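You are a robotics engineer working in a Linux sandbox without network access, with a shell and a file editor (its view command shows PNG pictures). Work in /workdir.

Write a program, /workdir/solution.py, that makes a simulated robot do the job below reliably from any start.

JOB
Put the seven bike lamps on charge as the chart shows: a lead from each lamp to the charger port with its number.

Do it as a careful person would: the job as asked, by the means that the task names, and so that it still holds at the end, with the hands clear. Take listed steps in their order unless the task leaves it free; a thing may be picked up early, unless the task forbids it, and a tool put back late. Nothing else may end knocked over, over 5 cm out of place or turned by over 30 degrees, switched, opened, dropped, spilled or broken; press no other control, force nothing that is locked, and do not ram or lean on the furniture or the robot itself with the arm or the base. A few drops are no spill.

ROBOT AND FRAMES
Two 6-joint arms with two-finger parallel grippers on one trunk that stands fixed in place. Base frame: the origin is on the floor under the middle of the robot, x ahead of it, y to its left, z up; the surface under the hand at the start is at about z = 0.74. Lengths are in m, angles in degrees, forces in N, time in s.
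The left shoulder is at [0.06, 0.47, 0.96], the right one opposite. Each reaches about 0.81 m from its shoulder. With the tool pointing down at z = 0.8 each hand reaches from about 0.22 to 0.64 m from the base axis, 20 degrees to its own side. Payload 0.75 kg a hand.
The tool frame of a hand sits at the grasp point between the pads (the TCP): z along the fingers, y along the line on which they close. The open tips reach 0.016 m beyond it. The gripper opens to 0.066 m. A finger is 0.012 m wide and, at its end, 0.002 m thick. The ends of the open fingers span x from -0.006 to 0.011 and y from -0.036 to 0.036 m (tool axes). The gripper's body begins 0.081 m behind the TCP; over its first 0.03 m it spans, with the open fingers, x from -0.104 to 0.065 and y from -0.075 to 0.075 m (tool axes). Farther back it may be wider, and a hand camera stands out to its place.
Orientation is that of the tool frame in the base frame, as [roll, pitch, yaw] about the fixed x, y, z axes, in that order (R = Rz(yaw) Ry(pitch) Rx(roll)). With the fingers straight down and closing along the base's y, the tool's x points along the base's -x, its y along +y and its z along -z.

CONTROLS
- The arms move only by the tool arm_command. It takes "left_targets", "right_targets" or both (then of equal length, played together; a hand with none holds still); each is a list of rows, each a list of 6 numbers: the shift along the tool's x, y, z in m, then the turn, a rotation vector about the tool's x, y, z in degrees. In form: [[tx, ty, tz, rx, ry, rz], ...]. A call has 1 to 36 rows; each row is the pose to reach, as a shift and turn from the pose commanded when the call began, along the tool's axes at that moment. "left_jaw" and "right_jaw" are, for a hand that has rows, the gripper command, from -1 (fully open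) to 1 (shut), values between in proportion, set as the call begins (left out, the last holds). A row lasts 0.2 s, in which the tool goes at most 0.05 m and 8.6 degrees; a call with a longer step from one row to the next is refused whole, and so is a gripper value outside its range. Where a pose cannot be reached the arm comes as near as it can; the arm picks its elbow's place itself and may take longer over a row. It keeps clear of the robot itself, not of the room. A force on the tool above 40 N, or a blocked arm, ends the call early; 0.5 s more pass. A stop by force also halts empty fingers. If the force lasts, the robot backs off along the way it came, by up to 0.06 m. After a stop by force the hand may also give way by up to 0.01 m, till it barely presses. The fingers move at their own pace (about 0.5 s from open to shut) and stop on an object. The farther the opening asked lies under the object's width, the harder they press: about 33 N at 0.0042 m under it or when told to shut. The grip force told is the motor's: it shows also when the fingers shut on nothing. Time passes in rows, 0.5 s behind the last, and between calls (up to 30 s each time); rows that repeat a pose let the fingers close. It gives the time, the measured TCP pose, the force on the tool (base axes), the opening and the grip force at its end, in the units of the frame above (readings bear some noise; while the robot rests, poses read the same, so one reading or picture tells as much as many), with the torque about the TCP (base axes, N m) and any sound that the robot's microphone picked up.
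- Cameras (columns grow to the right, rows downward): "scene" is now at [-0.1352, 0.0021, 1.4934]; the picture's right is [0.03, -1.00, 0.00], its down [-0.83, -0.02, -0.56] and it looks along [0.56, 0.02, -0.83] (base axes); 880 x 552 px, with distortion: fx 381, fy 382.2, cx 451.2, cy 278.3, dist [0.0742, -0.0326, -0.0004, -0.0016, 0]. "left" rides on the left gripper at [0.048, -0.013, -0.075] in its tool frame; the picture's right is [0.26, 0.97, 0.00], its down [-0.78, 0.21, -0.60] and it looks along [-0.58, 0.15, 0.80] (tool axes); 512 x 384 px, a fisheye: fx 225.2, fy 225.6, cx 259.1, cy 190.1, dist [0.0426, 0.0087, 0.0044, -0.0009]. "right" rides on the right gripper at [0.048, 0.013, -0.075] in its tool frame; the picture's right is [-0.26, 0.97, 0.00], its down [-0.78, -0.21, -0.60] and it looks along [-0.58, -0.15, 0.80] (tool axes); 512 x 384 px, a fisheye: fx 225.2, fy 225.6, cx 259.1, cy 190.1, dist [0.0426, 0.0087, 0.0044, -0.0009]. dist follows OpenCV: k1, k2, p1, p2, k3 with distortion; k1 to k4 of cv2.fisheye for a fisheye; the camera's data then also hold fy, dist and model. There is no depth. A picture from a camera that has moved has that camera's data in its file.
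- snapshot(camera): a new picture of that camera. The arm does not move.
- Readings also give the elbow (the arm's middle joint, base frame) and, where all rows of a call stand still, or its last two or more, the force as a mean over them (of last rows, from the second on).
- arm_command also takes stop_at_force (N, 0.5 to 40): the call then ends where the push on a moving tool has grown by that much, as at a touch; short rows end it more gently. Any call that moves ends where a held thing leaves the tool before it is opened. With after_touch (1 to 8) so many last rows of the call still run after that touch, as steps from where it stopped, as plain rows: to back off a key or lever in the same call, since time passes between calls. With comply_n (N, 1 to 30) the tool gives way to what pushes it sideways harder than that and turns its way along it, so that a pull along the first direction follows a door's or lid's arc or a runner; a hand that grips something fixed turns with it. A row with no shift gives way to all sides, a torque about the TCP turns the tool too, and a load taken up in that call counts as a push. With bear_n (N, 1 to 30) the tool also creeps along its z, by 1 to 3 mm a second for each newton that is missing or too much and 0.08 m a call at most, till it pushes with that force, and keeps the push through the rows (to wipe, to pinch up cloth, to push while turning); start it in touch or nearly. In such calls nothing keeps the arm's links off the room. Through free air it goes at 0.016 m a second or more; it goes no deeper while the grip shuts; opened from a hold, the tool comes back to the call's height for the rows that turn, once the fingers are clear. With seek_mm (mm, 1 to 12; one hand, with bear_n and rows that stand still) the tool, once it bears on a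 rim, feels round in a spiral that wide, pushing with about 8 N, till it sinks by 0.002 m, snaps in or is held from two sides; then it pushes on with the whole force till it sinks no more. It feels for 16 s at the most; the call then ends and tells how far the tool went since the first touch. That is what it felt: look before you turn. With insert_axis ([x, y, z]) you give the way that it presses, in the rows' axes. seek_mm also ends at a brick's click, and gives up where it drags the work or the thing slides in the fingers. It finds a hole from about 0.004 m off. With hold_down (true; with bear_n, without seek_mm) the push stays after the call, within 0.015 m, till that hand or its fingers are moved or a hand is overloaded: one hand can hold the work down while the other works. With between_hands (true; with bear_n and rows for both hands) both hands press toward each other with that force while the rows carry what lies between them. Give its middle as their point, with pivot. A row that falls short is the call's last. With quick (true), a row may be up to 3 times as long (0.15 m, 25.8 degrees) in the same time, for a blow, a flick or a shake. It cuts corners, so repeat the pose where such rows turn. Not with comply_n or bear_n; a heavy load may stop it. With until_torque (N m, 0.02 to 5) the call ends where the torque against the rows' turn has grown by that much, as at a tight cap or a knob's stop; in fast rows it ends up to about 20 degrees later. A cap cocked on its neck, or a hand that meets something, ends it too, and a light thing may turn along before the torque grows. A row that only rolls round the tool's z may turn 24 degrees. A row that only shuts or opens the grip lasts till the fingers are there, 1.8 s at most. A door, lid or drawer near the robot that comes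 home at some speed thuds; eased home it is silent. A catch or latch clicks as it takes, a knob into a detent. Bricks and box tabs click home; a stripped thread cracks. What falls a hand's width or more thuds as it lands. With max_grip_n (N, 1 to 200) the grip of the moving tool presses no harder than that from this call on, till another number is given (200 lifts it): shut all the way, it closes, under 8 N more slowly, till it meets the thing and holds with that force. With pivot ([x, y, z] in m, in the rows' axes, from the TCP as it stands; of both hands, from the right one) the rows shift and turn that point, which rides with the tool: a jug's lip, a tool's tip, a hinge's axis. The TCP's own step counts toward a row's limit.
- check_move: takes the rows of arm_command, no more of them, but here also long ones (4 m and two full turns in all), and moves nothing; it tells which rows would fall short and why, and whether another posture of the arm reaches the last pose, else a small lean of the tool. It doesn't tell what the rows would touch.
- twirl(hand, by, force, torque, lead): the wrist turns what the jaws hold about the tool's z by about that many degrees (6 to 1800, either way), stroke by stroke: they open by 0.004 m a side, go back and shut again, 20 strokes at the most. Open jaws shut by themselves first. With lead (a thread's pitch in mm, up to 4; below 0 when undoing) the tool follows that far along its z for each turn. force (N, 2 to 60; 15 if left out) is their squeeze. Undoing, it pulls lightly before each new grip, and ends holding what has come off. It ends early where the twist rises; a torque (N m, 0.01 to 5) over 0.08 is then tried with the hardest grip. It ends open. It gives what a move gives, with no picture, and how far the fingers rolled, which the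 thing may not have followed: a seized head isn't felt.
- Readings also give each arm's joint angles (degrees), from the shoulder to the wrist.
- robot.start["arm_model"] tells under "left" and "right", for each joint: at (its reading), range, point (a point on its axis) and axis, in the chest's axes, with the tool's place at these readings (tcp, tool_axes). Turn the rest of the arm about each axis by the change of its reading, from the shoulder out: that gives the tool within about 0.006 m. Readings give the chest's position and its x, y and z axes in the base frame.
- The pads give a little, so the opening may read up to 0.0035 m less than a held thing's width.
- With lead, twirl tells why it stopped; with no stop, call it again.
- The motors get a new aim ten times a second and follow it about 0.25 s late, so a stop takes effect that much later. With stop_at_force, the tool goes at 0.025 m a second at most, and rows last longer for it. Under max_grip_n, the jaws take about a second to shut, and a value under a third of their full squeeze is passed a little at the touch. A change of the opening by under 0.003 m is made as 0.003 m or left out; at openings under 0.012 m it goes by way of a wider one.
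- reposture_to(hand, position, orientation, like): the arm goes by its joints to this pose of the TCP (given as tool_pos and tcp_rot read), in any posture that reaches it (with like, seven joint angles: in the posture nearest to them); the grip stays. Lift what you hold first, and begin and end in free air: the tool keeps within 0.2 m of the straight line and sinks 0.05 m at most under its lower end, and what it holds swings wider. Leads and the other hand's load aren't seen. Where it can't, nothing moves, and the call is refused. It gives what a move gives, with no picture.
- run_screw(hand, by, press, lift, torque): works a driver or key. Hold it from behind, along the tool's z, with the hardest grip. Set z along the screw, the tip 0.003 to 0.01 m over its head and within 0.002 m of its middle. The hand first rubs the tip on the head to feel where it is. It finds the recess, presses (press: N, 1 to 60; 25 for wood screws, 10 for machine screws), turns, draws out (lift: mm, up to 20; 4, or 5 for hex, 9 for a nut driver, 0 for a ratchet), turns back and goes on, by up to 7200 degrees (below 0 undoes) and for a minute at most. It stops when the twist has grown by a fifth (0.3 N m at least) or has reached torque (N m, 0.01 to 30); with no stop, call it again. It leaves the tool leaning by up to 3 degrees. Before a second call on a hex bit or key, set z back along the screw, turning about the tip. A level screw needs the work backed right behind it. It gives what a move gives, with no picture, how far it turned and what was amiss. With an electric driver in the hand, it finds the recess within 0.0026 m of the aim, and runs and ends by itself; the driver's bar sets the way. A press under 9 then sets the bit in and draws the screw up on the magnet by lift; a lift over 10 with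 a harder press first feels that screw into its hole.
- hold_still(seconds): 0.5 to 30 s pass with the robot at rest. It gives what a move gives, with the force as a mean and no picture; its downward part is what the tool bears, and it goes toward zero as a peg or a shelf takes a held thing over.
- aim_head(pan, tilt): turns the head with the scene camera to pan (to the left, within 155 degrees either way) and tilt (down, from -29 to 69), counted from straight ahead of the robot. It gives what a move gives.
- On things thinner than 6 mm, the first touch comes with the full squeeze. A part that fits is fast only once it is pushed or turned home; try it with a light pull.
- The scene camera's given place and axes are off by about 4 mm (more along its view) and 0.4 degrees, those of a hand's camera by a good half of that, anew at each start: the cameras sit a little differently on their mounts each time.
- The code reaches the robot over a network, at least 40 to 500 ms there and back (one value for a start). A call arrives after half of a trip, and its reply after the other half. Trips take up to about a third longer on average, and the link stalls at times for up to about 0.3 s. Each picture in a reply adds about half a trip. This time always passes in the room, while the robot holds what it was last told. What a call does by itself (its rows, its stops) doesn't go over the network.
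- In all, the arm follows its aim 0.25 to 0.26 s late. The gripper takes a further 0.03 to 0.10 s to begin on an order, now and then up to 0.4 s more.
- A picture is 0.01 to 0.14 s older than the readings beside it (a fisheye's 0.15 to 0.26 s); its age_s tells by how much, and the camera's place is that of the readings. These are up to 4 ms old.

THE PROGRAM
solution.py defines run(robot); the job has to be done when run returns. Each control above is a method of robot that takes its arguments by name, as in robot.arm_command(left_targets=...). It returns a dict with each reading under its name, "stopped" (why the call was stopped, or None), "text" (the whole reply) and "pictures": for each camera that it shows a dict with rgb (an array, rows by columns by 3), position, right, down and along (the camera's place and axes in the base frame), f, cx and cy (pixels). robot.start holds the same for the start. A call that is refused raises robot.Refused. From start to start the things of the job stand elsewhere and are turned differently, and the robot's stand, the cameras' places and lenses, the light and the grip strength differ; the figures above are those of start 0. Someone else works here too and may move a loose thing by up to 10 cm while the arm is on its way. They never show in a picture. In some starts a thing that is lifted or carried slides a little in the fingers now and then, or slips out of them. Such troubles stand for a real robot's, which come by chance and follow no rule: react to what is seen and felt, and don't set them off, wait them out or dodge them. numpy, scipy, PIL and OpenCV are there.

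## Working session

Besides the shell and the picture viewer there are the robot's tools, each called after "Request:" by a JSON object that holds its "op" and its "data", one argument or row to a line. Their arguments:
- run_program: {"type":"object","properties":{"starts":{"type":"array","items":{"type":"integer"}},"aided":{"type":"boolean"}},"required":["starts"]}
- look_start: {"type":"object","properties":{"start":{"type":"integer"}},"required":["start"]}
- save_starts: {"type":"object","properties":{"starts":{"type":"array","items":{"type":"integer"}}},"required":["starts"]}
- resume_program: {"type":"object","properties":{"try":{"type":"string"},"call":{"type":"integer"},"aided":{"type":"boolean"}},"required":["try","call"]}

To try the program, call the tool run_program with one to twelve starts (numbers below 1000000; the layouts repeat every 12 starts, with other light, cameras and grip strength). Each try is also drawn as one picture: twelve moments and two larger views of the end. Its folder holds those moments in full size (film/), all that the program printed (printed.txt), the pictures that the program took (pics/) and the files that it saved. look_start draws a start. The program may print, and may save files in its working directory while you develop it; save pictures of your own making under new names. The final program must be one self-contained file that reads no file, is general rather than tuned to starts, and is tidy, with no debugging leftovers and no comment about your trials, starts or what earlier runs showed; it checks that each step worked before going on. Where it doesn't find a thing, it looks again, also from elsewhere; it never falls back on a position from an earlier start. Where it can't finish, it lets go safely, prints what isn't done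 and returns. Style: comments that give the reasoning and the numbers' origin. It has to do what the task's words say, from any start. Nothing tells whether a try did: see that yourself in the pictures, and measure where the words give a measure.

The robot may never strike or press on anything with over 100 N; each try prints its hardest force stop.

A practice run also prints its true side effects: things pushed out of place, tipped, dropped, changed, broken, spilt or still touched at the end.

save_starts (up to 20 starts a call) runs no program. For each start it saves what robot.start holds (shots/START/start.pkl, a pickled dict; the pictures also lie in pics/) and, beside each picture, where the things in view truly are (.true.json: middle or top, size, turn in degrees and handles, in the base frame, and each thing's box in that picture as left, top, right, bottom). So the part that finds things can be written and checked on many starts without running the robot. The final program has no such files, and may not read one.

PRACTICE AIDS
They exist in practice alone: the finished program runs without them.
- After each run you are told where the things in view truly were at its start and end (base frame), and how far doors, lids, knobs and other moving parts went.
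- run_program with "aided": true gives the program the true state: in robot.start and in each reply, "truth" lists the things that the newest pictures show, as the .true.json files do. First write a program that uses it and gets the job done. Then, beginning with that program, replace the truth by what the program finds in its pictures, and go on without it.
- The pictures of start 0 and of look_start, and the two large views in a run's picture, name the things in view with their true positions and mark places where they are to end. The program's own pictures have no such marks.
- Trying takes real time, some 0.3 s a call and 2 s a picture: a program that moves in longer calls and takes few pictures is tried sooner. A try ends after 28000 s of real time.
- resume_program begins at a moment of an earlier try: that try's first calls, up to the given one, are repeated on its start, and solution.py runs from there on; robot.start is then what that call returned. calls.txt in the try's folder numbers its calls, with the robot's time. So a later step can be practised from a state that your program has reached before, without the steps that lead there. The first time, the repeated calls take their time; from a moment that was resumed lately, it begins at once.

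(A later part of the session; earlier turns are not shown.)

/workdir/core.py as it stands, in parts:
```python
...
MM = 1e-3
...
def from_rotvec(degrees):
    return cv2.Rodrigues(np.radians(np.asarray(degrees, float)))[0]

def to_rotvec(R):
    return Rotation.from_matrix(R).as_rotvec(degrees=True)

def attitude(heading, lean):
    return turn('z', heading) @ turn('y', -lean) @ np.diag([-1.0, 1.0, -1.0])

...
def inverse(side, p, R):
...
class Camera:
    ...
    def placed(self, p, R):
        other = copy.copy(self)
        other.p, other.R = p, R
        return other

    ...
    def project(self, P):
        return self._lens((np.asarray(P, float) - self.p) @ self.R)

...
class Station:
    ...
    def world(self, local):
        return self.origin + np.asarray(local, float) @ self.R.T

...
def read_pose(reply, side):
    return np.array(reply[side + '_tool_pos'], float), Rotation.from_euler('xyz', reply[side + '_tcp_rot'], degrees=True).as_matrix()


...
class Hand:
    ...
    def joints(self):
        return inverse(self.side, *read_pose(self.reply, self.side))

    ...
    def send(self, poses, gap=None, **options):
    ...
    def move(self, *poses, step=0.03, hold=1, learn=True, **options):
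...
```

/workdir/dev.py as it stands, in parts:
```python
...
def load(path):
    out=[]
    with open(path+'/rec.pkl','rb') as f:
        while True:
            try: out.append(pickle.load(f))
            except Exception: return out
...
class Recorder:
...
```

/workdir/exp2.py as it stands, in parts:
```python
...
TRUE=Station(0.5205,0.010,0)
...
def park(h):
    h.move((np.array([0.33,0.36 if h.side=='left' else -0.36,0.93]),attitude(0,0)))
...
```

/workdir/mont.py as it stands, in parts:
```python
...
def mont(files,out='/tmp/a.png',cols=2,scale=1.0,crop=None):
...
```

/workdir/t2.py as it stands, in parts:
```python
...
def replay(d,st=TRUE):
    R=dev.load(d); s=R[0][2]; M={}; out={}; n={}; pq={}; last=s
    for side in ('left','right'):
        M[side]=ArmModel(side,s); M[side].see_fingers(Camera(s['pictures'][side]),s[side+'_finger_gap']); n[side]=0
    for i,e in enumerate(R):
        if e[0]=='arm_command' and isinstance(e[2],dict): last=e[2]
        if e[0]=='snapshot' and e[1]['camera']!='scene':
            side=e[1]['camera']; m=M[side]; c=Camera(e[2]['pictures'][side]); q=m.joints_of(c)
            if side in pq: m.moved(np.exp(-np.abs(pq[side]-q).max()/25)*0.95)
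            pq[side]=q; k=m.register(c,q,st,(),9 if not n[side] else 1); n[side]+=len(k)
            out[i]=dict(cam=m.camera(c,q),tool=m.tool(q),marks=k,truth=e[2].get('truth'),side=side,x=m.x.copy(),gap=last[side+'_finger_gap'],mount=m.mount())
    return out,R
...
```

View /tmp/a.png

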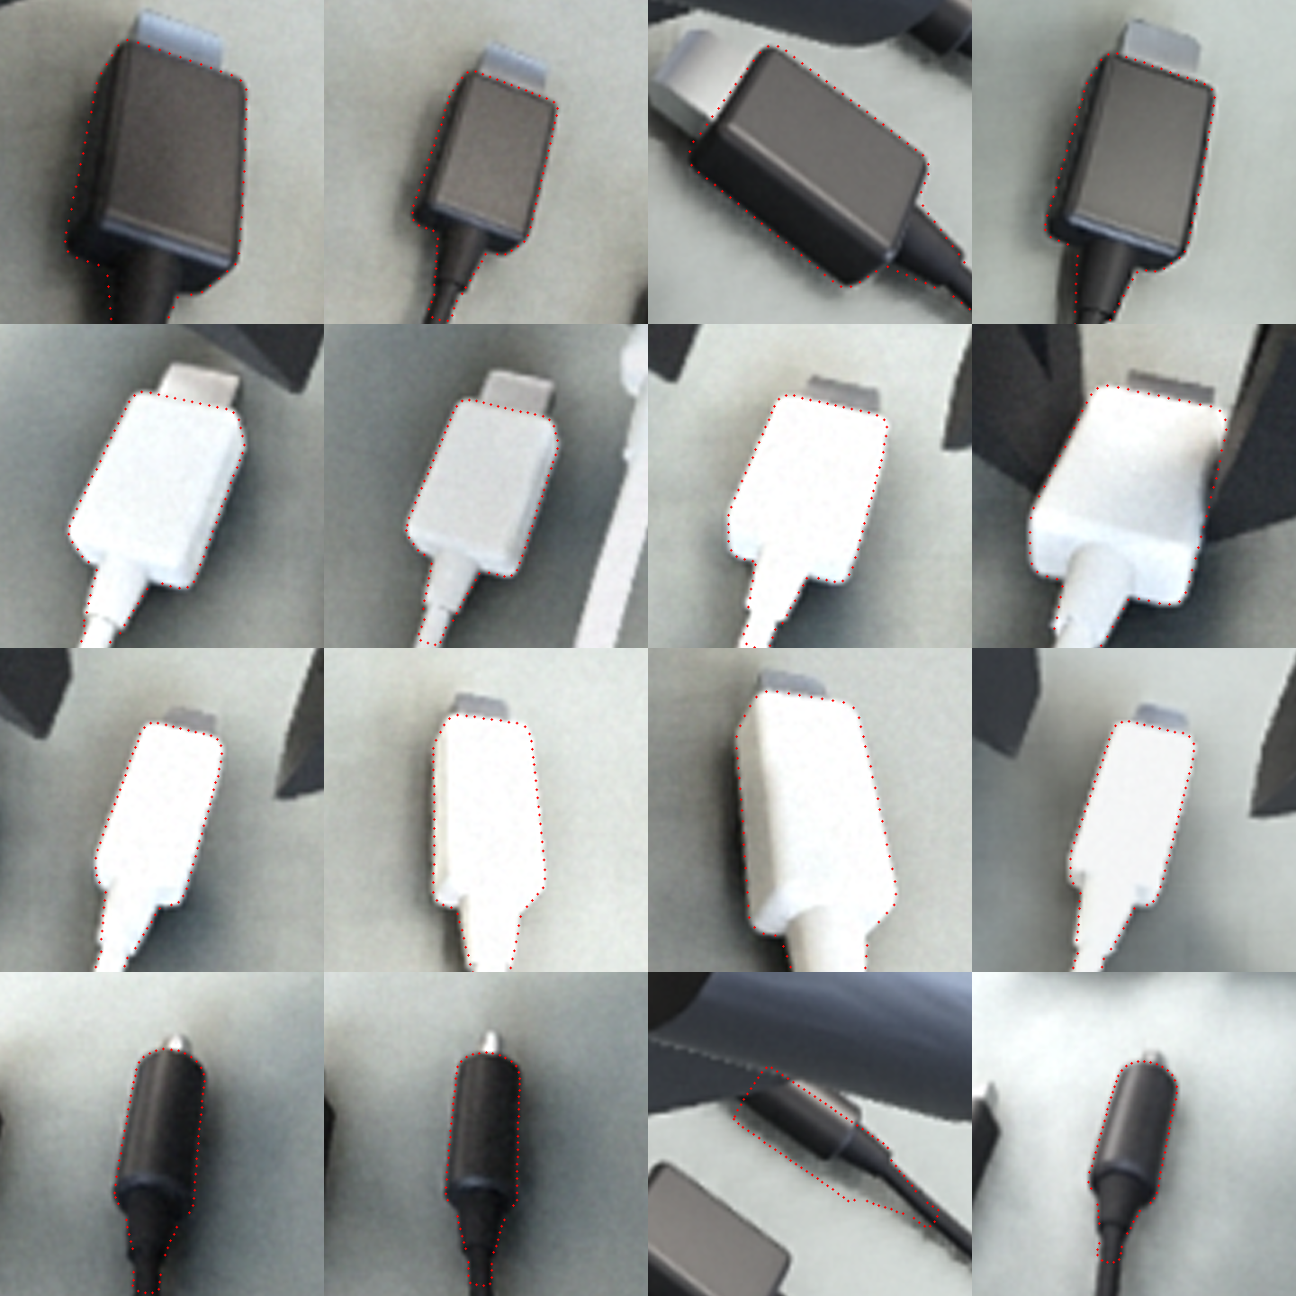

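```bash
cd /workdir
cat > /tmp/v4.py <<'E'
import sys; sys.path.insert(0,'/workdir')
from t2 import *
import pickle
np.set_printoptions(precision=2,suppress=True,linewidth=200)
rows=[]
for s in range(24,32):
    out,R=pickle.load(open('/tmp/rep%d.pkl'%s,'rb'))
    side='left'; aim=read_pose(R[0][2],side); q=inverse(side,*aim)
    for i,e in enumerate(R):
        if e[0]=='arm_command' and side+'_targets' in e[1]:
            r=np.array(e[1][side+'_targets'][-1]); aim=(aim[0]+aim[1]@r[:3],aim[1]@from_rotvec(r[3:]))
            if 'bear_n' in e[1]: break
            q2=inverse(side,*read_pose(e[2],side)); qa=inverse(side,*aim)
            if 'now the measured' in e[2]['text']: aim=read_pose(e[2],side); continue
            rows.append(np.r_[s,i,q2-q,qa-q2]); q=q2
            if s in (24,26) and i>=36: print(s,i,'moved',rows[-1][2:8],'lag',rows[-1][8:])
rows=np.array(rows)
for j in range(6):
    print('joint',j)
    for lo,hi in ((-99,-8),(-8,-2),(-2,-.5),(-.5,-.08),(-.08,.08),(.08,.5),(.5,2),(2,8),(8,99)):
        m=(rows[:,2+j]>lo)&(rows[:,2+j]<=hi)
        if m.sum()>2: print('   %5.2f..%5.2f n=%3d lag %5.2f sd %.2f'%(lo,hi,m.sum(),rows[m,8+j].mean(),rows[m,8+j].std()),end=';')
    print()
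E
python /tmp/v4.py; grep -h -A12 "seek\|bear" runs/010_start26/calls.txt | head -20
```

```text
24 36 moved [10.52  0.55 -1.46 -1.77 -0.82  8.91] lag [ 0.16  0.35 -0.14  0.31 -0.88  0.19]
24 38 moved [ 0.52  1.41 -1.92  0.07  0.39  0.89] lag [ 0.3   0.43 -0.55  0.34  0.25  0.07]
24 40 moved [-11.05   3.86   3.72   2.59  -6.19 -11.18] lag [ 0.06  0.4   0.47  0.32 -0.49 -0.02]
24 41 moved [-0.02  0.04  0.05  0.13 -0.15 -0.12] lag [ 0.09  0.37  0.43  0.19 -0.34  0.11]
24 42 moved [-0.01 -6.79 -1.19 -0.85  8.28  1.74] lag [ 0.1  -1.19 -0.11 -0.46  0.1   0.73]
24 44 moved [  3.09  -1.68  13.56  16.1  -18.94 -12.91] lag [ 0.25  0.74 -0.61  0.22 -0.41 -0.1 ]
24 46 moved [ 0.42  4.68 -1.48  2.58 -3.02 -2.88] lag [ 0.21  0.83 -0.46  0.73 -0.46 -0.3 ]
24 47 moved [ 0.26  0.14 -0.22  0.41  0.07 -0.  ] lag [-0.06  0.69 -0.25  0.32 -0.53 -0.3 ]
24 49 moved [-0.52 -7.12 -0.25 -6.28  7.24  6.89] lag [ 0.25 -1.01 -0.3  -0.   -0.14  0.34]
24 51 moved [-13.54  28.03 -48.31  -2.58  23.46  -8.42] lag [-0.03  0.14 -0.09 -0.25 -0.24  0.41]
24 53 moved [ 0.31  1.16 -2.82 -0.65  1.54  1.44] lag [ 0.18 -0.18  0.55 -0.01 -0.87  0.2 ]
24 54 moved [ 0.37  0.58 -1.15  0.05 -0.05  0.37] lag [ 0.22 -0.27  0.51 -0.2  -0.9   0.4 ]
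24 55 moved [ 0.28  0.25 -0.63 -0.13  0.09  0.42] lag [ 0.28 -0.03  0.03 -0.36 -0.16  0.64]
26 36 moved [ 8.68  2.82 -5.18  1.46  1.81 -5.97] lag [ 0.23  0.48 -0.44 -0.21 -0.26  0.47]
26 38 moved [ 0.7   1.4  -2.52 -0.36  1.14  1.17] lag [ 0.23  0.57 -0.64 -0.06  0.56  0.27]
26 40 moved [-9.54  2.05  7.97  0.29 -9.27  3.03] lag [ 0.15  0.31  0.31 -0.26 -0.3   0.51]
26 41 moved [-0.04 -0.    0.08  0.13 -0.16 -0.15] lag [ 0.19  0.31  0.22 -0.39 -0.15  0.66]
26 42 moved [-0.01 -7.53 -0.81 -0.89  8.21  1.43] lag [ 0.49 -1.08 -0.74 -0.91  0.53  1.38]
26 44 moved [  5.77  -1.33  13.43   5.6  -22.93   6.62] lag [ 0.08  0.44 -0.3  -0.12 -0.24  0.01]
26 46 moved [-0.04  4.69 -1.3   2.34 -2.89 -2.35] lag [-0.12  0.52  0.01  0.17 -0.76 -0.39]
26 47 moved [-0.11  0.06 -0.03  0.09 -0.47 -0.1 ] lag [-0.01  0.46  0.03  0.08 -0.29 -0.29]
26 49 moved [-0.   -7.73 -0.05 -4.31  8.04  4.82] lag [ 0.02 -1.05 -0.25 -0.79  0.33  0.56]
26 51 moved [-17.39  31.1  -53.7    8.86  30.58 -39.6 ] lag [-0.03  0.68 -1.22 -0.69  0.59  0.63]
26 53 moved [ 0.4   1.58 -3.19 -0.63  1.35  1.39] lag [ 0.09  0.38 -0.73 -0.57  0.28  0.36]
26 54 moved [ 0.49  0.89 -2.21 -0.39  1.1   0.96] lag [ 0.01  0.14 -0.13 -0.34 -0.34 -0.06]
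26 55 moved [ 0.25  0.67 -1.3   0.01 -0.    0.32] lag [ 0.04 -0.07  0.23 -0.07 -0.68 -0.13]
joint 0
   -99.00..-8.00 n= 40 lag  0.01 sd 0.14;   -8.00..-2.00 n=  9 lag -0.04 sd 0.15;   -2.00..-0.50 n=  3 lag  0.00 sd 0.20;   -0.50..-0.08 n= 11 lag  0.03 sd 0.22;   -0.08.. 0.08 n= 29 lag  0.06 sd 0.15;    0.08.. 0.50 n= 40 lag  0.10 sd 0.16;    0.50.. 2.00 n= 16 lag  0.08 sd 0.19;    2.00.. 8.00 n= 19 lag  0.06 sd 0.18;    8.00..99.00 n= 25 lag  0.09 sd 0.14;
joint 1
   -99.00..-8.00 n= 18 lag -0.66 sd 0.55;   -8.00..-2.00 n= 39 lag -0.79 sd 0.65;   -2.00..-0.50 n=  7 lag  0.55 sd 0.14;   -0.08.. 0.08 n= 14 lag  0.55 sd 0.19;    0.08.. 0.50 n= 15 lag  0.29 sd 0.33;    0.50.. 2.00 n= 32 lag  0.15 sd 0.30;    2.00.. 8.00 n= 26 lag  0.54 sd 0.22;    8.00..99.00 n= 40 lag  0.23 sd 0.20;
joint 2
   -99.00..-8.00 n= 42 lag -0.28 sd 0.33;   -8.00..-2.00 n= 29 lag -0.22 sd 0.43;   -2.00..-0.50 n= 42 lag -0.15 sd 0.39;   -0.50..-0.08 n= 25 lag -0.16 sd 0.21;   -0.08.. 0.08 n= 11 lag  0.04 sd 0.30;    0.08.. 0.50 n=  4 lag  0.26 sd 0.38;    2.00.. 8.00 n=  5 lag  0.34 sd 0.48;    8.00..99.00 n= 34 lag -0.17 sd 0.48;
joint 3
   -99.00..-8.00 n= 11 lag -0.05 sd 0.31;   -8.00..-2.00 n= 34 lag -0.03 sd 0.39;   -2.00..-0.50 n= 26 lag -0.18 sd 0.41;   -0.50..-0.08 n= 29 lag  0.04 sd 0.43;   -0.08.. 0.08 n= 14 lag  0.06 sd 0.44;    0.08.. 0.50 n= 22 lag -0.05 sd 0.39;    0.50.. 2.00 n= 12 lag  0.03 sd 0.39;    2.00.. 8.00 n= 27 lag  0.05 sd 0.38;    8.00..99.00 n= 17 lag -0.00 sd 0.55;
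joint 4
   -99.00..-8.00 n= 36 lag -0.29 sd 0.27;   -8.00..-2.00 n= 19 lag -0.50 sd 0.23;   -2.00..-0.50 n=  4 lag -0.46 sd 0.27;   -0.50..-0.08 n= 19 lag -0.31 sd 0.22;   -0.08.. 0.08 n=  9 lag -0.45 sd 0.26;    0.08.. 0.50 n=  9 lag -0.22 sd 0.25;    0.50.. 2.00 n= 28 lag -0.14 sd 0.38;    2.00.. 8.00 n= 34 lag -0.05 sd 0.25;    8.00..99.00 n= 34 lag  0.11 sd 0.34;
joint 5
   -99.00..-8.00 n= 44 lag  0.03 sd 0.38;   -8.00..-2.00 n= 16 lag -0.17 sd 0.41;   -2.00..-0.50 n=  8 lag  0.09 sd 0.42;   -0.50..-0.08 n= 12 lag  0.07 sd 0.40;   -0.08.. 0.08 n=  7 lag -0.07 sd 0.48;    0.08.. 0.50 n= 13 lag -0.10 sd 0.41;    0.50.. 2.00 n= 38 lag  0.13 sd 0.40;    2.00.. 8.00 n= 18 lag  0.09 sd 0.39;    8.00..99.00 n= 36 lag  0.15 sd 0.27;
```

```bash
cd /workdir && cat > solution.py <<'E'
import sys; sys.path.insert(0,'/workdir')
from exp2 import *; import dev, builtins
np.set_printoptions(precision=2,suppress=True,linewidth=190)
def run(robot):
    robot=dev.Recorder(robot); st=TRUE; log=open('log.txt','w')
    L,Rr=Hand(robot,'left',st),Hand(robot,'right',st)
    park(Rr); park(L); h=L
    def slow(tag,d,n):
        p,R=h.aim; q=h.joints(); p0=read_pose(h.reply,h.side)[0]
        h.send([(p+np.array(d)*MM*(i+1)/n,R) for i in range(n)])
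        m=read_pose(h.reply,h.side)[0]
        print('%-5s'%tag,d,'went',(m-p0)*1000,'off',(m-h.aim[0])*1000,'dq',h.joints()-q,'lag',inverse(h.side,*h.aim)-h.joints(),file=log,flush=True)
    for pos,lean in (([-.065,.032,.06],20),([-.065,.30,.08],10)):
        h.move((st.world(pos),attitude(0,lean)),gap=0.017); print(h.joints(),file=log)
        slow('f',[10,0,0],10)
        for i in range(4): slow('f',[2,0,0],2)
        slow('hold',[0,0,0],10)
        slow('back',[-18,0,0],2); slow('f',[14,0,0],14)
        for i in range(2): slow('f',[2,0,0],2)
        slow('back',[-18,0,0],2); slow('f',[14,0,0],7)
        for i in range(2): slow('f',[2,0,0],4)
        for i in range(4): slow('y',[0,1,0],2)
        for i in range(6): slow('y',[0,-1,0],2)
        for i in range(6): slow('z',[0,0,2],2)
        for i in range(6): slow('z',[0,0,-2],2)
    print([l for l in h.reply['text'].split('\n')][:3])
E
```

```text
(no output)
```

Request:
{"op": "run_program", "data": {
  "starts": [24,26]
}}

```text
start 24: the program ran to its end; ended at 109 s after 76 calls; force stops 0; side effects: none; picture: runs/011_start24/film.png
truly, at the start (base frame, m): black charging lead middle [0.313, 0.258, 0.743]; wide flat plug middle [0.4, 0.34, 0.745], turned -54.0 degrees; round plug middle [0.423, 0.305, 0.746], turned -57.0 degrees; black charging lead middle [0.298, 0.153, 0.744]; wide flat plug middle [0.422, 0.128, 0.745], turned -103.0 degrees; round plug middle [0.392, 0.097, 0.746], turned -106.0 degrees; black charging lead middle [0.294, 0.06, 0.742]; wide flat plug middle [0.41, 0.033, 0.745], turned -113.0 degrees; round plug middle [0.394, -0.005, 0.746], turned -113.0 degrees; black charging lead middle [0.377, -0.213, 0.742]; wide flat plug middle [0.476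, -0.162, 0.745], turned -59.0 degrees; round plug middle [0.498, -0.198, 0.746], turned -59.0 degrees; white charging lead middle [0.307, 0.195, 0.743]; wide flat plug middle [0.417, 0.219, 0.745], turned -88.0 degrees; small flat plug middle [0.43, 0.183, 0.744], turned -93.0 degrees; white charging lead middle [0.289, -0.092, 0.742]
truly, at the end (base frame, m): black charging lead middle [0.313, 0.258, 0.743]; wide flat plug middle [0.4, 0.34, 0.745], turned -54.0 degrees; round plug middle [0.423, 0.305, 0.746], turned -57.0 degrees; black charging lead middle [0.298, 0.153, 0.744]; wide flat plug middle [0.422, 0.128, 0.745], turned -103.0 degrees; round plug middle [0.392, 0.097, 0.746], turned -106.0 degrees; black charging lead middle [0.294, 0.06, 0.742]; wide flat plug middle [0.41, 0.033, 0.745], turned -113.0 degrees; round plug middle [0.394, -0.005, 0.746], turned -113.0 degrees; black charging lead middle [0.377, -0.213, 0.742]; wide flat plug middle [0.476, -0.162, 0.745], turned -59.0 degrees; round plug middle [0.498, -0.198, 0.746], turned -59.0 degrees; white charging lead middle [0.307, 0.195, 0.743]; wide flat plug middle [0.417, 0.219, 0.745], turned -88.0 degrees; small flat plug middle [0.43, 0.183, 0.744], turned -93.0 degrees; white charging lead middle [0.289, -0.092, 0.742]
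['time: 108.6', 'left_tool_pos: [0.4755, 0.3069, 0.8274]', 'left_tcp_rot: [-179.4, 10.5, -179.8]']

start 26: the program ran to its end; ended at 99 s after 76 calls; force stops 0; side effects: none; picture: runs/011_start26/film.png
truly, at the start (base frame, m): black charging lead middle [0.346, 0.333, 0.742]; wide flat plug middle [0.454, 0.383, 0.745], turned -75.0 degrees; round plug middle [0.464, 0.343, 0.746], turned -75.0 degrees; black charging lead middle [0.333, 0.117, 0.742]; wide flat plug middle [0.451, 0.129, 0.745], turned -94.0 degrees; round plug middle [0.448, 0.087, 0.746], turned -94.0 degrees; black charging lead middle [0.329, -0.007, 0.742]; wide flat plug middle [0.436, 0.046, 0.745], turned -74.0 degrees; round plug middle [0.447, 0.005, 0.746], turned -74.0 degrees; black charging lead middle [0.353, -0.225, 0.743]; wide flat plug middle [0.446, -0.151, 0.745], turned -61.0 degrees; round plug middle [0.467, -0.187, 0.746], turned -61.0 degrees; white charging lead middle [0.317, 0.247, 0.742]; wide flat plug middle [0.435, 0.239, 0.745], turned -104.0 degrees; small flat plug middle [0.424, 0.198, 0.744], turned -104.0 degrees; white charging lead middle [0.353, -0.089, 0.742]
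truly, at the end (base frame, m): black charging lead middle [0.346, 0.333, 0.742]; wide flat plug middle [0.454, 0.383, 0.745], turned -75.0 degrees; round plug middle [0.464, 0.343, 0.746], turned -75.0 degrees; black charging lead middle [0.333, 0.117, 0.742]; wide flat plug middle [0.451, 0.129, 0.745], turned -94.0 degrees; round plug middle [0.448, 0.087, 0.746], turned -94.0 degrees; black charging lead middle [0.329, -0.007, 0.742]; wide flat plug middle [0.436, 0.046, 0.745], turned -74.0 degrees; round plug middle [0.447, 0.005, 0.746], turned -74.0 degrees; black charging lead middle [0.353, -0.225, 0.743]; wide flat plug middle [0.446, -0.151, 0.745], turned -61.0 degrees; round plug middle [0.467, -0.187, 0.746], turned -61.0 degrees; white charging lead middle [0.317, 0.247, 0.742]; wide flat plug middle [0.435, 0.239, 0.745], turned -104.0 degrees; small flat plug middle [0.424, 0.198, 0.744], turned -104.0 degrees; white charging lead middle [0.353, -0.089, 0.742]
['time: 98.6', 'left_tool_pos: [0.4763, 0.3074, 0.8285]', 'left_tcp_rot: [-179.1, 10.9, -179.7]']
```

```bash
cd /workdir && head -36 runs/011_start24/log.txt | sed 's/  */ /g'; sed -n '1,14p' runs/011_start26/log.txt | sed 's/  */ /g'
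```

```text
[-52.62 48.84 65.77 19.66 54.8 -62.31]
f [10, 0, 0] went [10. -1.6 -0.7] off [-0.73 0.4 1.24] dq [ 0.67 1.61 -2.98 -0.21 1.02 1.03] lag [ 0.02 0.37 -0.49 0. 0.23 -0.08]
f [2, 0, 0] went [ 2.2 0.4 -0.3] off [-0.53 0.8 0.94] dq [ 0.21 0.26 -0.45 -0.08 0.12 0.29] lag [-0.03 0.39 -0.58 -0.01 0.32 -0.1 ]
f [2, 0, 0] went [1.1 0.8 0.2] off [-1.43 1.6 1.14] dq [ 0.12 0.05 -0.15 0.01 0.14 0.13] lag [ 0.02 0.61 -0.99 -0.11 0.38 0.05]
f [2, 0, 0] went [ 2.5 -0.8 -0.6] off [-0.93 0.8 0.54] dq [ 0.15 0.55 -0.95 -0.12 0.34 0.32] lag [ 0.03 0.35 -0.59 -0.08 0.26 0.01]
f [2, 0, 0] went [ 2.1 -0.2 0.5] off [-0.83 0.6 1.04] dq [ 0.16 0.29 -0.67 -0.11 0.31 0.32] lag [ 0.03 0.35 -0.49 -0.06 0.16 -0.02]
hold [0, 0, 0] went [ 0.3 -0.2 0.1] off [-0.53 0.4 1.14] dq [ 0.03 0.01 -0.03 -0.07 -0.07 0.08] lag [-0. 0.34 -0.46 0.01 0.23 -0.1 ]
back [-18, 0, 0] went [-18. 3.4 -15.1] off [ -0.53 3.8 -13.96] dq [-1.3 -0.62 4.21 0.84 -1.64 -2.39] lag [-0.19 -1.48 0.18 -0.01 0.06 -0.24]
f [14, 0, 0] went [13.5 -4. 15.1] off [-1.03 -0.2 1.14] dq [ 0.8 0.24 -3.43 -0.37 1.63 1.55] lag [ 0.17 0.15 -0.1 -0.27 -0.19 0.17]
f [2, 0, 0] went [ 2.6 0.5 -0.5] off [-0.43 0.3 0.64] dq [ 0.22 0.39 -0.66 -0.04 0.28 0.31] lag [ 0.12 0.05 -0. -0.32 -0.26 0.14]
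f [2, 0, 0] went [ 1.8 -0.3 0. ] off [-0.63 -0. 0.64] dq [ 0.15 0.25 -0.49 -0.14 0.1 0.28] lag [ 0.13 0.09 -0.08 -0.27 -0.14 0.14]
back [-18, 0, 0] went [-17.8 2.7 -14.2] off [ -0.43 2.7 -13.56] dq [-1.27 -0.51 3.74 0.52 -1.22 -2.09] lag [-0.09 -1.85 1.02 0.03 -0.72 -0.3 ]
f [14, 0, 0] went [14.1 -2.3 14.4] off [-0.33 0.4 0.84] dq [ 0.97 -0.02 -2.73 -0.28 0.98 1.44] lag [ 0.11 0.05 0.04 -0.33 -0.32 0.22]
f [2, 0, 0] went [ 1.6 0.5 -0.4] off [-0.73 0.9 0.44] dq [ 0.17 0.15 -0.22 -0.07 -0.02 0.31] lag [ 0.1 0.18 -0.3 -0.35 -0.09 0.19]
f [2, 0, 0] went [ 2.5 -1. 0.8] off [-0.23 -0.1 1.24] dq [ 0.16 0.4 -0.96 -0.21 0.39 0.42] lag [ 0.1 0.07 0.09 -0.23 -0.26 0.05]
y [0, 1, 0] went [ 0.1 0. -0.4] off [-0.13 -1.1 0.84] dq [-0.01 0.12 -0.15 0.06 0.12 -0.04] lag [ 0.18 -0.23 0.59 -0.26 -0.57 0.09]
y [0, 1, 0] went [ 0.2 0.9 -0.6] off [ 0.07 -1.2 0.24] dq [ 0.07 -0.08 0.28 0.03 -0.21 -0. ] lag [ 0.17 -0.33 0.66 -0.27 -0.54 0.09]
y [0, 1, 0] went [-0.6 0.7 -1.8] off [-0.53 -1.5 -1.56] dq [ 0.03 0.07 0.18 -0.12 -0.09 0.12] lag [ 0.2 -0.57 0.83 -0.12 -0.63 -0.03]
y [0, 1, 0] went [ 0.4 1.9 -1.6] off [-0.13 -0.6 -3.16] dq [ 0.15 -0.01 0.33 0.01 -0.18 -0.04] lag [ 0.12 -0.74 0.85 -0.11 -0.64 0.01]
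y [0, -1, 0] went [-0.1 0.1 -0.1] off [-0.23 0.5 -3.26] dq [-0. -0.02 0.07 0.01 -0.04 -0.02] lag [ 0.05 -0.54 0.44 -0.15 -0.41 0.03]
y [0, -1, 0] went [ 0.4 -0.4 0.9] off [ 0.17 1.1 -2.36] dq [-0.02 0.01 -0.18 0.07 0.12 -0.01] lag [ 0.01 -0.37 0.26 -0.24 -0.34 0.04]
y [0, -1, 0] went [ 0.2 -0.2 0.4] off [ 0.37 1.9 -1.96] dq [ 0. 0.03 -0.14 -0.02 0.1 0.05] lag [-0.06 -0.22 0.05 -0.25 -0.26 -0. ]
y [0, -1, 0] went [-0.1 -0.2 0.2] off [ 0.27 2.7 -1.76] dq [-0.03 0.02 -0.09 0.01 0.1 -0.11] lag [-0.1 -0.07 -0.22 -0.28 -0.18 0.1 ]
y [0, -1, 0] went [ 1.4 -1.3 2.3] off [1.67 2.4 0.54] dq [ 0.01 0.04 -0.51 0. 0.2 0.04] lag [-0.18 0.07 -0.06 -0.31 -0.19 0.06]
y [0, -1, 0] went [ 0.8 -1. 0.3] off [2.47 2.4 0.84] dq [-0.01 0.29 -0.64 -0.05 0.36 0.03] lag [-0.23 -0.04 0.22 -0.28 -0.36 0.04]
z [0, 0, 2] went [-0.3 0. 0.2] off [ 2.17 2.4 -0.96] dq [-0.02 0.04 -0.14 -0.06 0.24 0.04] lag [-0.21 -0.27 0.32 -0.27 -0.38 0.08]
z [0, 0, 2] went [-0.4 0.1 0.1] off [ 1.77 2.5 -2.86] dq [-0.01 -0.01 -0.03 -0.07 0.14 0.13] lag [-0.2 -0.44 0.3 -0.25 -0.31 0.04]
z [0, 0, 2] went [-0.6 -0.3 0.3] off [ 1.17 2.2 -4.56] dq [-0.09 0. -0.07 0.06 0.18 -0.1 ] lag [-0.11 -0.63 0.32 -0.36 -0.27 0.23]
z [0, 0, 2] went [-0.4 0.4 0.2] off [ 0.77 2.6 -6.36] dq [ 0.01 0.03 -0.15 -0.13 0.35 0.21] lag [-0.12 -0.84 0.41 -0.27 -0.4 0.11]
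z [0, 0, 2] went [-0.4 0.6 0.3] off [ 0.37 3.2 -8.06] dq [ 0.01 -0.09 0.1 -0.04 0.13 0.03] lag [-0.13 -0.92 0.25 -0.28 -0.3 0.17]
z [0, 0, 2] went [-0.2 0.2 0.2] off [ 0.17 3.4 -9.86] dq [ 0.01 -0. -0.05 -0.07 0.16 0.16] lag [-0.14 -1.09 0.25 -0.25 -0.23 0.1 ]
z [0, 0, -2] went [ 0. -0.2 0.2] off [ 0.17 3.2 -7.66] dq [-0.01 0.02 -0.08 -0.01 0.06 0.01] lag [-0.12 -0.94 0.39 -0.2 -0.52 0. ]
z [0, 0, -2] went [ 0. -0.2 0.2] off [ 0.17 3. -5.46] dq [-0.02 -0.08 0.15 0.06 -0.19 -0.07] lag [-0.11 -0.67 0.29 -0.21 -0.55 -0.02]
z [0, 0, -2] went [ 0.3 -0.8 0.1] off [ 0.47 2.2 -3.36] dq [-0.03 0.08 -0.16 0.03 -0.06 -0.03] lag [-0.07 -0.57 0.5 -0.19 -0.72 -0.08]
z [0, 0, -2] went [ 0.2 -0.5 0. ] off [ 0.67 1.7 -1.36] dq [ 0. -0.05 0.11 -0. -0.29 -0.02] lag [-0.08 -0.35 0.44 -0.14 -0.65 -0.15]
z [0, 0, -2] went [ 0.6 -0.8 0.1] off [1.27 0.9 0.74] dq [ 0.03 0.02 -0.03 -0.07 -0.27 -0.03] lag [-0.11 -0.18 0.52 -0.03 -0.59 -0.21]
[-52.81 49.64 64.55 19.91 55.55 -62.98]
f [10, 0, 0] went [9.6 0.5 0.5] off [0.02 0.87 0.95] dq [ 0.78 1.07 -2.17 -0.18 0.7 1.42] lag [ 0.09 0.12 -0.11 -0.48 -0.2 0.18]
f [2, 0, 0] went [ 1.1 -0.5 0.5] off [-0.88 0.37 1.45] dq [ 0.08 0.13 -0.36 -0.12 0.1 0.21] lag [ 0.17 0.27 -0.3 -0.45 -0.1 0.25]
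f [2, 0, 0] went [ 2.9 -0.1 -0.1] off [0.02 0.27 1.35] dq [ 0.23 0.43 -0.83 -0.13 0.31 0.4 ] lag [ 0.1 0.12 -0.02 -0.41 -0.2 0.13]
f [2, 0, 0] went [1.9 0.2 0.1] off [-0.08 0.47 1.45] dq [ 0.19 0.16 -0.34 -0.13 0.02 0.3 ] lag [ 0.08 0.24 -0.24 -0.37 -0.01 0.11]
f [2, 0, 0] went [ 2. -0.9 -0.8] off [-0.08 -0.43 0.65] dq [ 0.1 0.52 -0.87 -0.1 0.3 0.25] lag [ 0.13 0. 0.06 -0.36 -0.08 0.14]
hold [0, 0, 0] went [ 0.2 -0.1 0. ] off [ 0.12 -0.53 0.65] dq [ 0. 0.07 -0.14 0. 0.09 -0.08] lag [ 0.13 -0.07 0.2 -0.37 -0.18 0.22]
back [-18, 0, 0] went [-18.9 4.7 -15.1] off [ -0.78 4.17 -14.45] dq [-1.23 -0.82 4.53 0.57 -1.55 -2.2 ] lag [-0.13 -1.69 0.51 -0.12 -0.45 -0.1 ]
f [14, 0, 0] went [14.3 -3.8 15.1] off [-0.48 0.37 0.65] dq [ 0.92 -0.02 -2.87 -0.35 0.84 1.66] lag [ 0.12 0.2 -0.33 -0.4 0.1 0.2 ]
f [2, 0, 0] went [ 2.3 -0.6 0.4] off [-0.18 -0.23 1.05] dq [ 0.15 0.39 -0.86 -0.13 0.4 0.34] lag [ 0.13 0.09 -0.03 -0.36 -0.08 0.14]
f [2, 0, 0] went [2.6 0.1 0.3] off [ 0.42 -0.13 1.35] dq [ 0.22 0.33 -0.71 -0.12 0.29 0.38] lag [ 0.07 0.05 0.11 -0.33 -0.16 0.04]
back [-18, 0, 0] went [-18.4 4.3 -16.2] off [ 0.02 4.17 -14.85] dq [-1.22 -0.56 4.24 0.58 -1.49 -2.28] lag [-0.19 -1.84 0.71 -0.09 -0.48 -0.19]
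f [14, 0, 0] went [14.5 -2.5 14.6] off [ 0.52 1.67 -0.25] dq [ 1. -0.01 -2.81 -0.34 0.97 1.71] lag [-0.03 0.05 -0.19 -0.39 -0.07 0.06]
f [2, 0, 0] went [ 1.6 -1.2 2.7] off [0.12 0.47 2.45] dq [ 0.07 0.03 -0.59 -0.15 0.28 0.3 ] lag [ 0.06 0.3 -0.16 -0.33 -0.14 0.03]
```

```bash
cd /workdir && cat > /tmp/v5.py <<'E'
import sys; sys.path.insert(0,'/workdir')
from t2 import *
import pickle
np.set_printoptions(precision=1,suppress=True,linewidth=200)
for s in range(24,32):
    out,R=pickle.load(open('/tmp/rep%d.pkl'%s,'rb'))
    e=R[57]; print(s,e[2]['stopped'],'|',[l for l in e[2]['text'].split('\n') if not l.startswith(('left_','right_','chest','head','time'))], 'dt',e[2]['time']-R[55][2]['time'])
    p0,R0=read_pose(R[55][2],'left')
    for i in (57,59): 
        p,Rr=read_pose(R[i][2],'left'); print('    ',i,(p-p0)*1000,to_rotvec(Rr@R0.T),R[i][2]['left_wrist_force'],R[i][2]['left_finger_gap'])
print(R[57][2].keys())
E
python /tmp/v5.py
```

```text
24 stopped in row 3 (left hand): it sank and bears again, or is held from two sides; the commanded pose is now the measured one | ["left joints allow a turn about the tool's z of: [230.0, -120.0]", 'the left tool went since the first touch: [0.0087, 0.0004, -0.0005]', 'heard: snap', 'stopped in row 3 (left hand): it sank and bears again, or is held from two sides; the commanded pose is now the measured one'] dt 11.099999999999994
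     57 [11.8 -2.5  0.7] [ 1.7  4.3 -1.4] [-4.7, 6.0, -3.8] 0.0169
     59 [11.7 -2.   0.8] [ 1.9  4.4 -1.3] [-4.5, 5.5, 0.4] 0.0249
25 stopped in row 3 (left hand): it sank and bears again, or is held from two sides; the commanded pose is now the measured one | ["left joints allow a turn about the tool's z of: [220.0, -120.0]", 'the left tool went since the first touch: [0.009, 0.0014, 0.0005]', 'heard: snap', 'stopped in row 3 (left hand): it sank and bears again, or is held from two sides; the commanded pose is now the measured one'] dt 12.099999999999994
     57 [12.4  1.1  1.4] [ 2.6  4.2 -0.6] [-4.4, 6.2, -3.9] 0.0169
     59 [11.6  1.9  1.4] [ 2.8  4.3 -0.4] [-3.8, 4.9, 0.9] 0.0249
26 None | ["left joints allow a turn about the tool's z of: [230.0, -110.0]", 'the left tool went since the first touch: [0.0001, -0.0064, -0.0049]'] dt 9.900000000000006
     57 [  1.7 -11.5  -6.8] [ 0.2  0.9 -2.2] [-3.1, -4.8, 1.3] 0.0168
     59 [13.6 -0.6 -6.2] [ 0.2  0.5 -1.1] [0.3, -5.3, 1.6] 0.0247
27 None | ["left joints allow a turn about the tool's z of: [220.0, -120.0]", 'the left tool went since the first touch: [0.0009, 0.0021, 0.0022]'] dt 17.900000000000006
     57 [ 5.3 -2.6 -1.1] [ 0.4  2.5 -2.8] [-17.1, 6.2, 0.6] 0.0168
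     59 [17.9  3.9  2.1] [-0.5  1.7 -1.4] [-11.3, 2.7, -0.2] 0.0248
28 stopped in row 3 (left hand): it sank and bears again, or is held from two sides; the commanded pose is now the measured one | ["left joints allow a turn about the tool's z of: [220.0, -120.0]", 'the left tool went since the first touch: [0.0094, 0.0014, -0.0003]', 'heard: snap', 'stopped in row 3 (left hand): it sank and bears again, or is held from two sides; the commanded pose is now the measured one'] dt 11.299999999999997
     57 [13.5  0.3  0.3] [ 1.   2.6 -1.1] [-0.3, -0.3, 5.2] 0.0168
     59 [13.4  0.1 -0.2] [ 0.9  2.5 -1.2] [4.6, -4.2, -1.1] 0.0249
29 stopped in row 3 (left hand): it sank and bears again, or is held from two sides; the commanded pose is now the measured one | ["left joints allow a turn about the tool's z of: [220.0, -120.0]", 'the left tool went since the first touch: [0.009, 0.0009, 0.0]', 'heard: snap', 'stopped in row 3 (left hand): it sank and bears again, or is held from two sides; the commanded pose is now the measured one'] dt 10.600000000000001
     57 [11.5  1.   0.1] [ 2.1  2.5 -1. ] [-3.4, 6.1, -3.8] 0.0168
     59 [12.1  0.4  0.1] [ 1.8  2.4 -1. ] [3.8, -5.1, -0.1] 0.0248
30 None | ["left joints allow a turn about the tool's z of: [220.0, -120.0]", 'the left tool went since the first touch: [0.0014, 0.0032, 0.0002]'] dt 18.39999999999999
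     57 [ 4.8 -2.4 -1.9] [ 0.9  2.6 -3.7] [-13.4, 1.8, -1.6] 0.0167
     59 [17.   8.2  0.5] [ 0.7  1.8 -1.1] [-10.2, 0.3, -0.5] 0.0248
31 stopped in row 3 (left hand): it sank and bears again, or is held from two sides; the commanded pose is now the measured one | ["left joints allow a turn about the tool's z of: [220.0, -120.0]", 'the left tool went since the first touch: [0.0058, -0.0003, 0.0009]', 'stopped in row 3 (left hand): it sank and bears again, or is held from two sides; the commanded pose is now the measured one'] dt 15.799999999999997
     57 [11.  -1.7  0.5] [4.  6.5 0.1] [-5.6, 7.2, -2.8] 0.0171
     59 [12.4 -2.3  4.9] [4.  6.2 0.2] [-5.7, 7.4, 0.2] 0.0249
dict_keys(['stopped', 'text', 'time', 'left_tool_pos', 'left_tcp_rot', 'left_wrist_force', 'left_mean force', 'left_torque', 'left_finger_gap', 'left_grip_force', 'left_joint angles', 'left_elbow', 'right_tool_pos', 'right_tcp_rot', 'right_wrist_force', 'right_mean force', 'right_torque', 'right_finger_gap', 'right_grip_force', 'right_joint angles', 'right_elbow', "left joints allow a turn about the tool's z of", 'the left tool went since the first touch', 'chest position', 'chest axes', 'head pan, tilt', 'stopped in row 3 (left hand)', 'truth'])
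```

```bash
cd /workdir
cat > /tmp/v6.py <<'E'
import sys; sys.path.insert(0,'/workdir')
from t2 import *
import pickle
out,R=pickle.load(open('/tmp/rep28.pkl','rb'))
ims=[]
for i in (24,45,35):
    o=out[i]; print(o['gap'],o['mount'][0]*1000)
    im=cv2.resize((255*(o['cam'].rgb/255.)**0.6).astype(np.uint8),None,fx=1.75,fy=1.75,interpolation=cv2.INTER_CUBIC)
    for u in range(0,512,50): cv2.line(im,(int(u*1.75),0),(int(u*1.75),700),(255,255,0),1); cv2.putText(im,str(u),(int(u*1.75)+2,12),0,.45,(255,0,0))
    for u in range(0,384,50): cv2.line(im,(0,int(u*1.75)),(900,int(u*1.75)),(255,255,0),1); cv2.putText(im,str(u),(2,int(u*1.75)+12),0,.45,(255,0,0))
    ims.append(im)
sc=dev.load('runs/010_start28')[0][2]['pictures']['scene']['rgb']
ims.append(cv2.resize(sc[40:240,230:500],None,fx=3.3,fy=3.3,interpolation=cv2.INTER_CUBIC))
mont(ims,cols=2)
E
python /tmp/v6.py
```

```text
0.0661 [ 47.4 -12.7 -75.5]
0.0339 [ 47.4 -12.7 -75.5]
0.0119 [ 47.4 -12.7 -75.5]
```

View /tmp/a.png

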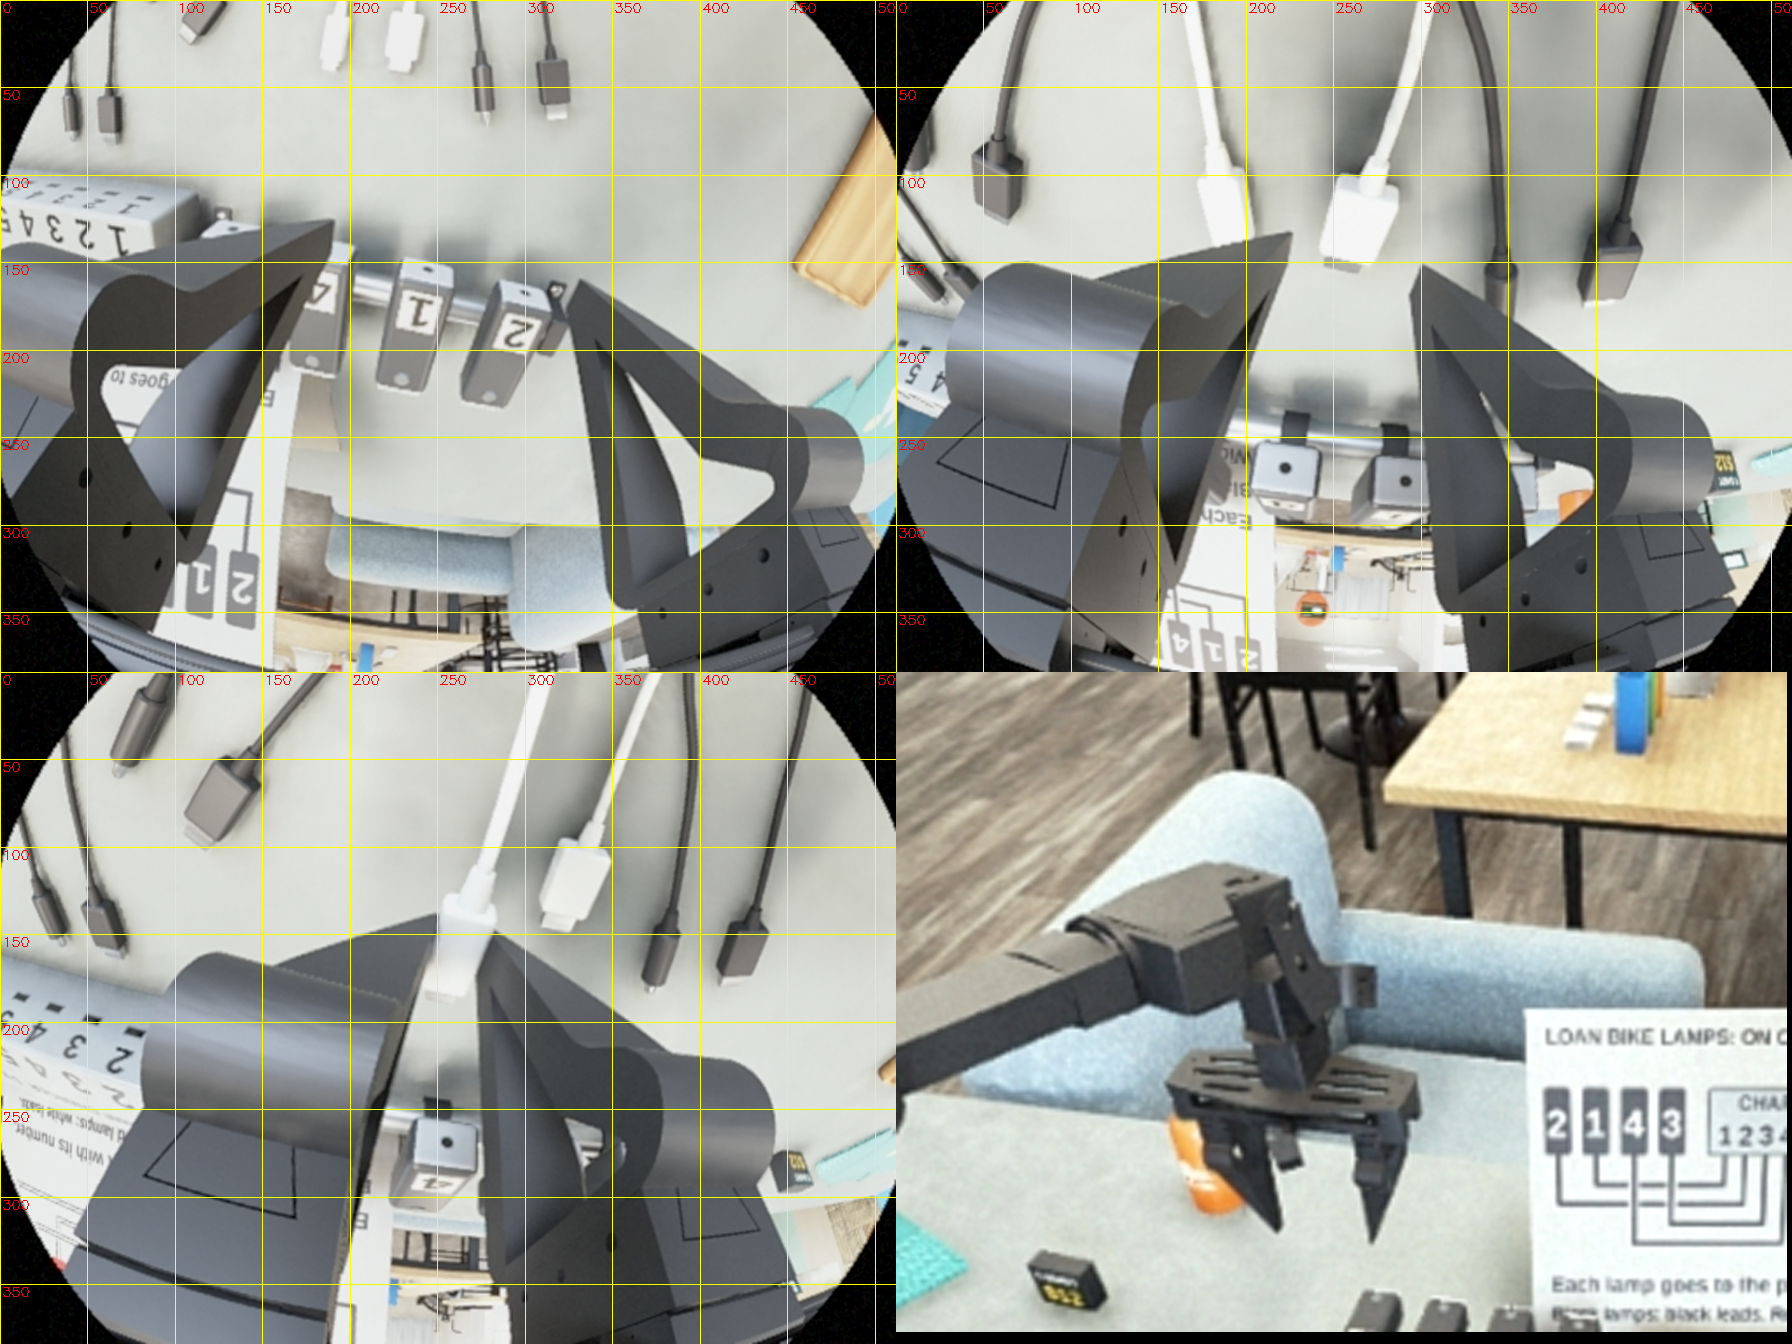

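```bash
cd /workdir && cat > /tmp/v7.py <<'E'
import sys; sys.path.insert(0,'/workdir')
from t2 import *
import pickle
out,R=pickle.load(open('/tmp/rep28.pkl','rb'))
cam=out[24]['cam'].placed(*out[24]['mount'])
def tri(obs):
    f=lambda P:np.concatenate([cam.project(np.array([P[0],s*(P[1]+g/2),P[2]])*MM)-uv for s,g,uv in obs])
    r=least_squares(f,[20,5,-30]); return r.x,np.abs(r.fun).max()
print('inner top',tri([(-1,66,(80,157)),(-1,34,(160,174)),(-1,12,(229,189)),(1,66,(450,232)),(1,34,(408,224)),(1,12,(352,214))]))
print('outer top',tri([(-1,34,(75,149)),(-1,12,(125,160)),(1,66,(475,236)),(1,34,(440,227)),(1,12,(405,221))]))
print('outer ext',tri([(-1,34,(29,205)),(-1,12,(81,220)),(1,66,(493,265)),(1,34,(467,260)),(1,12,(443,255))]))
print('inner ext',tri([(-1,66,(41,210)),(-1,34,(128,245)),(-1,12,(212,270)),(1,66,(462,270)),(1,34,(420,268)),(1,12,(376,265))]))
print('front root',tri([(-1,66,(117,310)),(-1,34,(170,325)),(1,66,(348,343)),(1,34,(308,345))]))
print('front root2',tri([(-1,66,(92,360)),(-1,34,(150,383)),(1,66,(363,375)),(1,34,(323,380))]))
E
python /tmp/v7.py
```

```text
inner top (array([ 26.4,   5.7, -47.8]), np.float64(8.326343545046257))
outer top (array([ 24.5,  25.4, -43.4]), np.float64(9.297949063353599))
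outer ext (array([ 24. ,  25.6, -56.8]), np.float64(13.840112444768238))
inner ext (array([ 23.5,   6.4, -58.6]), np.float64(13.300470575805548))
front root (array([-21.6,   4.4, -55.2]), np.float64(3.8587286749042846))
front root2 (array([-19.1,   6. , -70. ]), np.float64(7.796674975376391))
```

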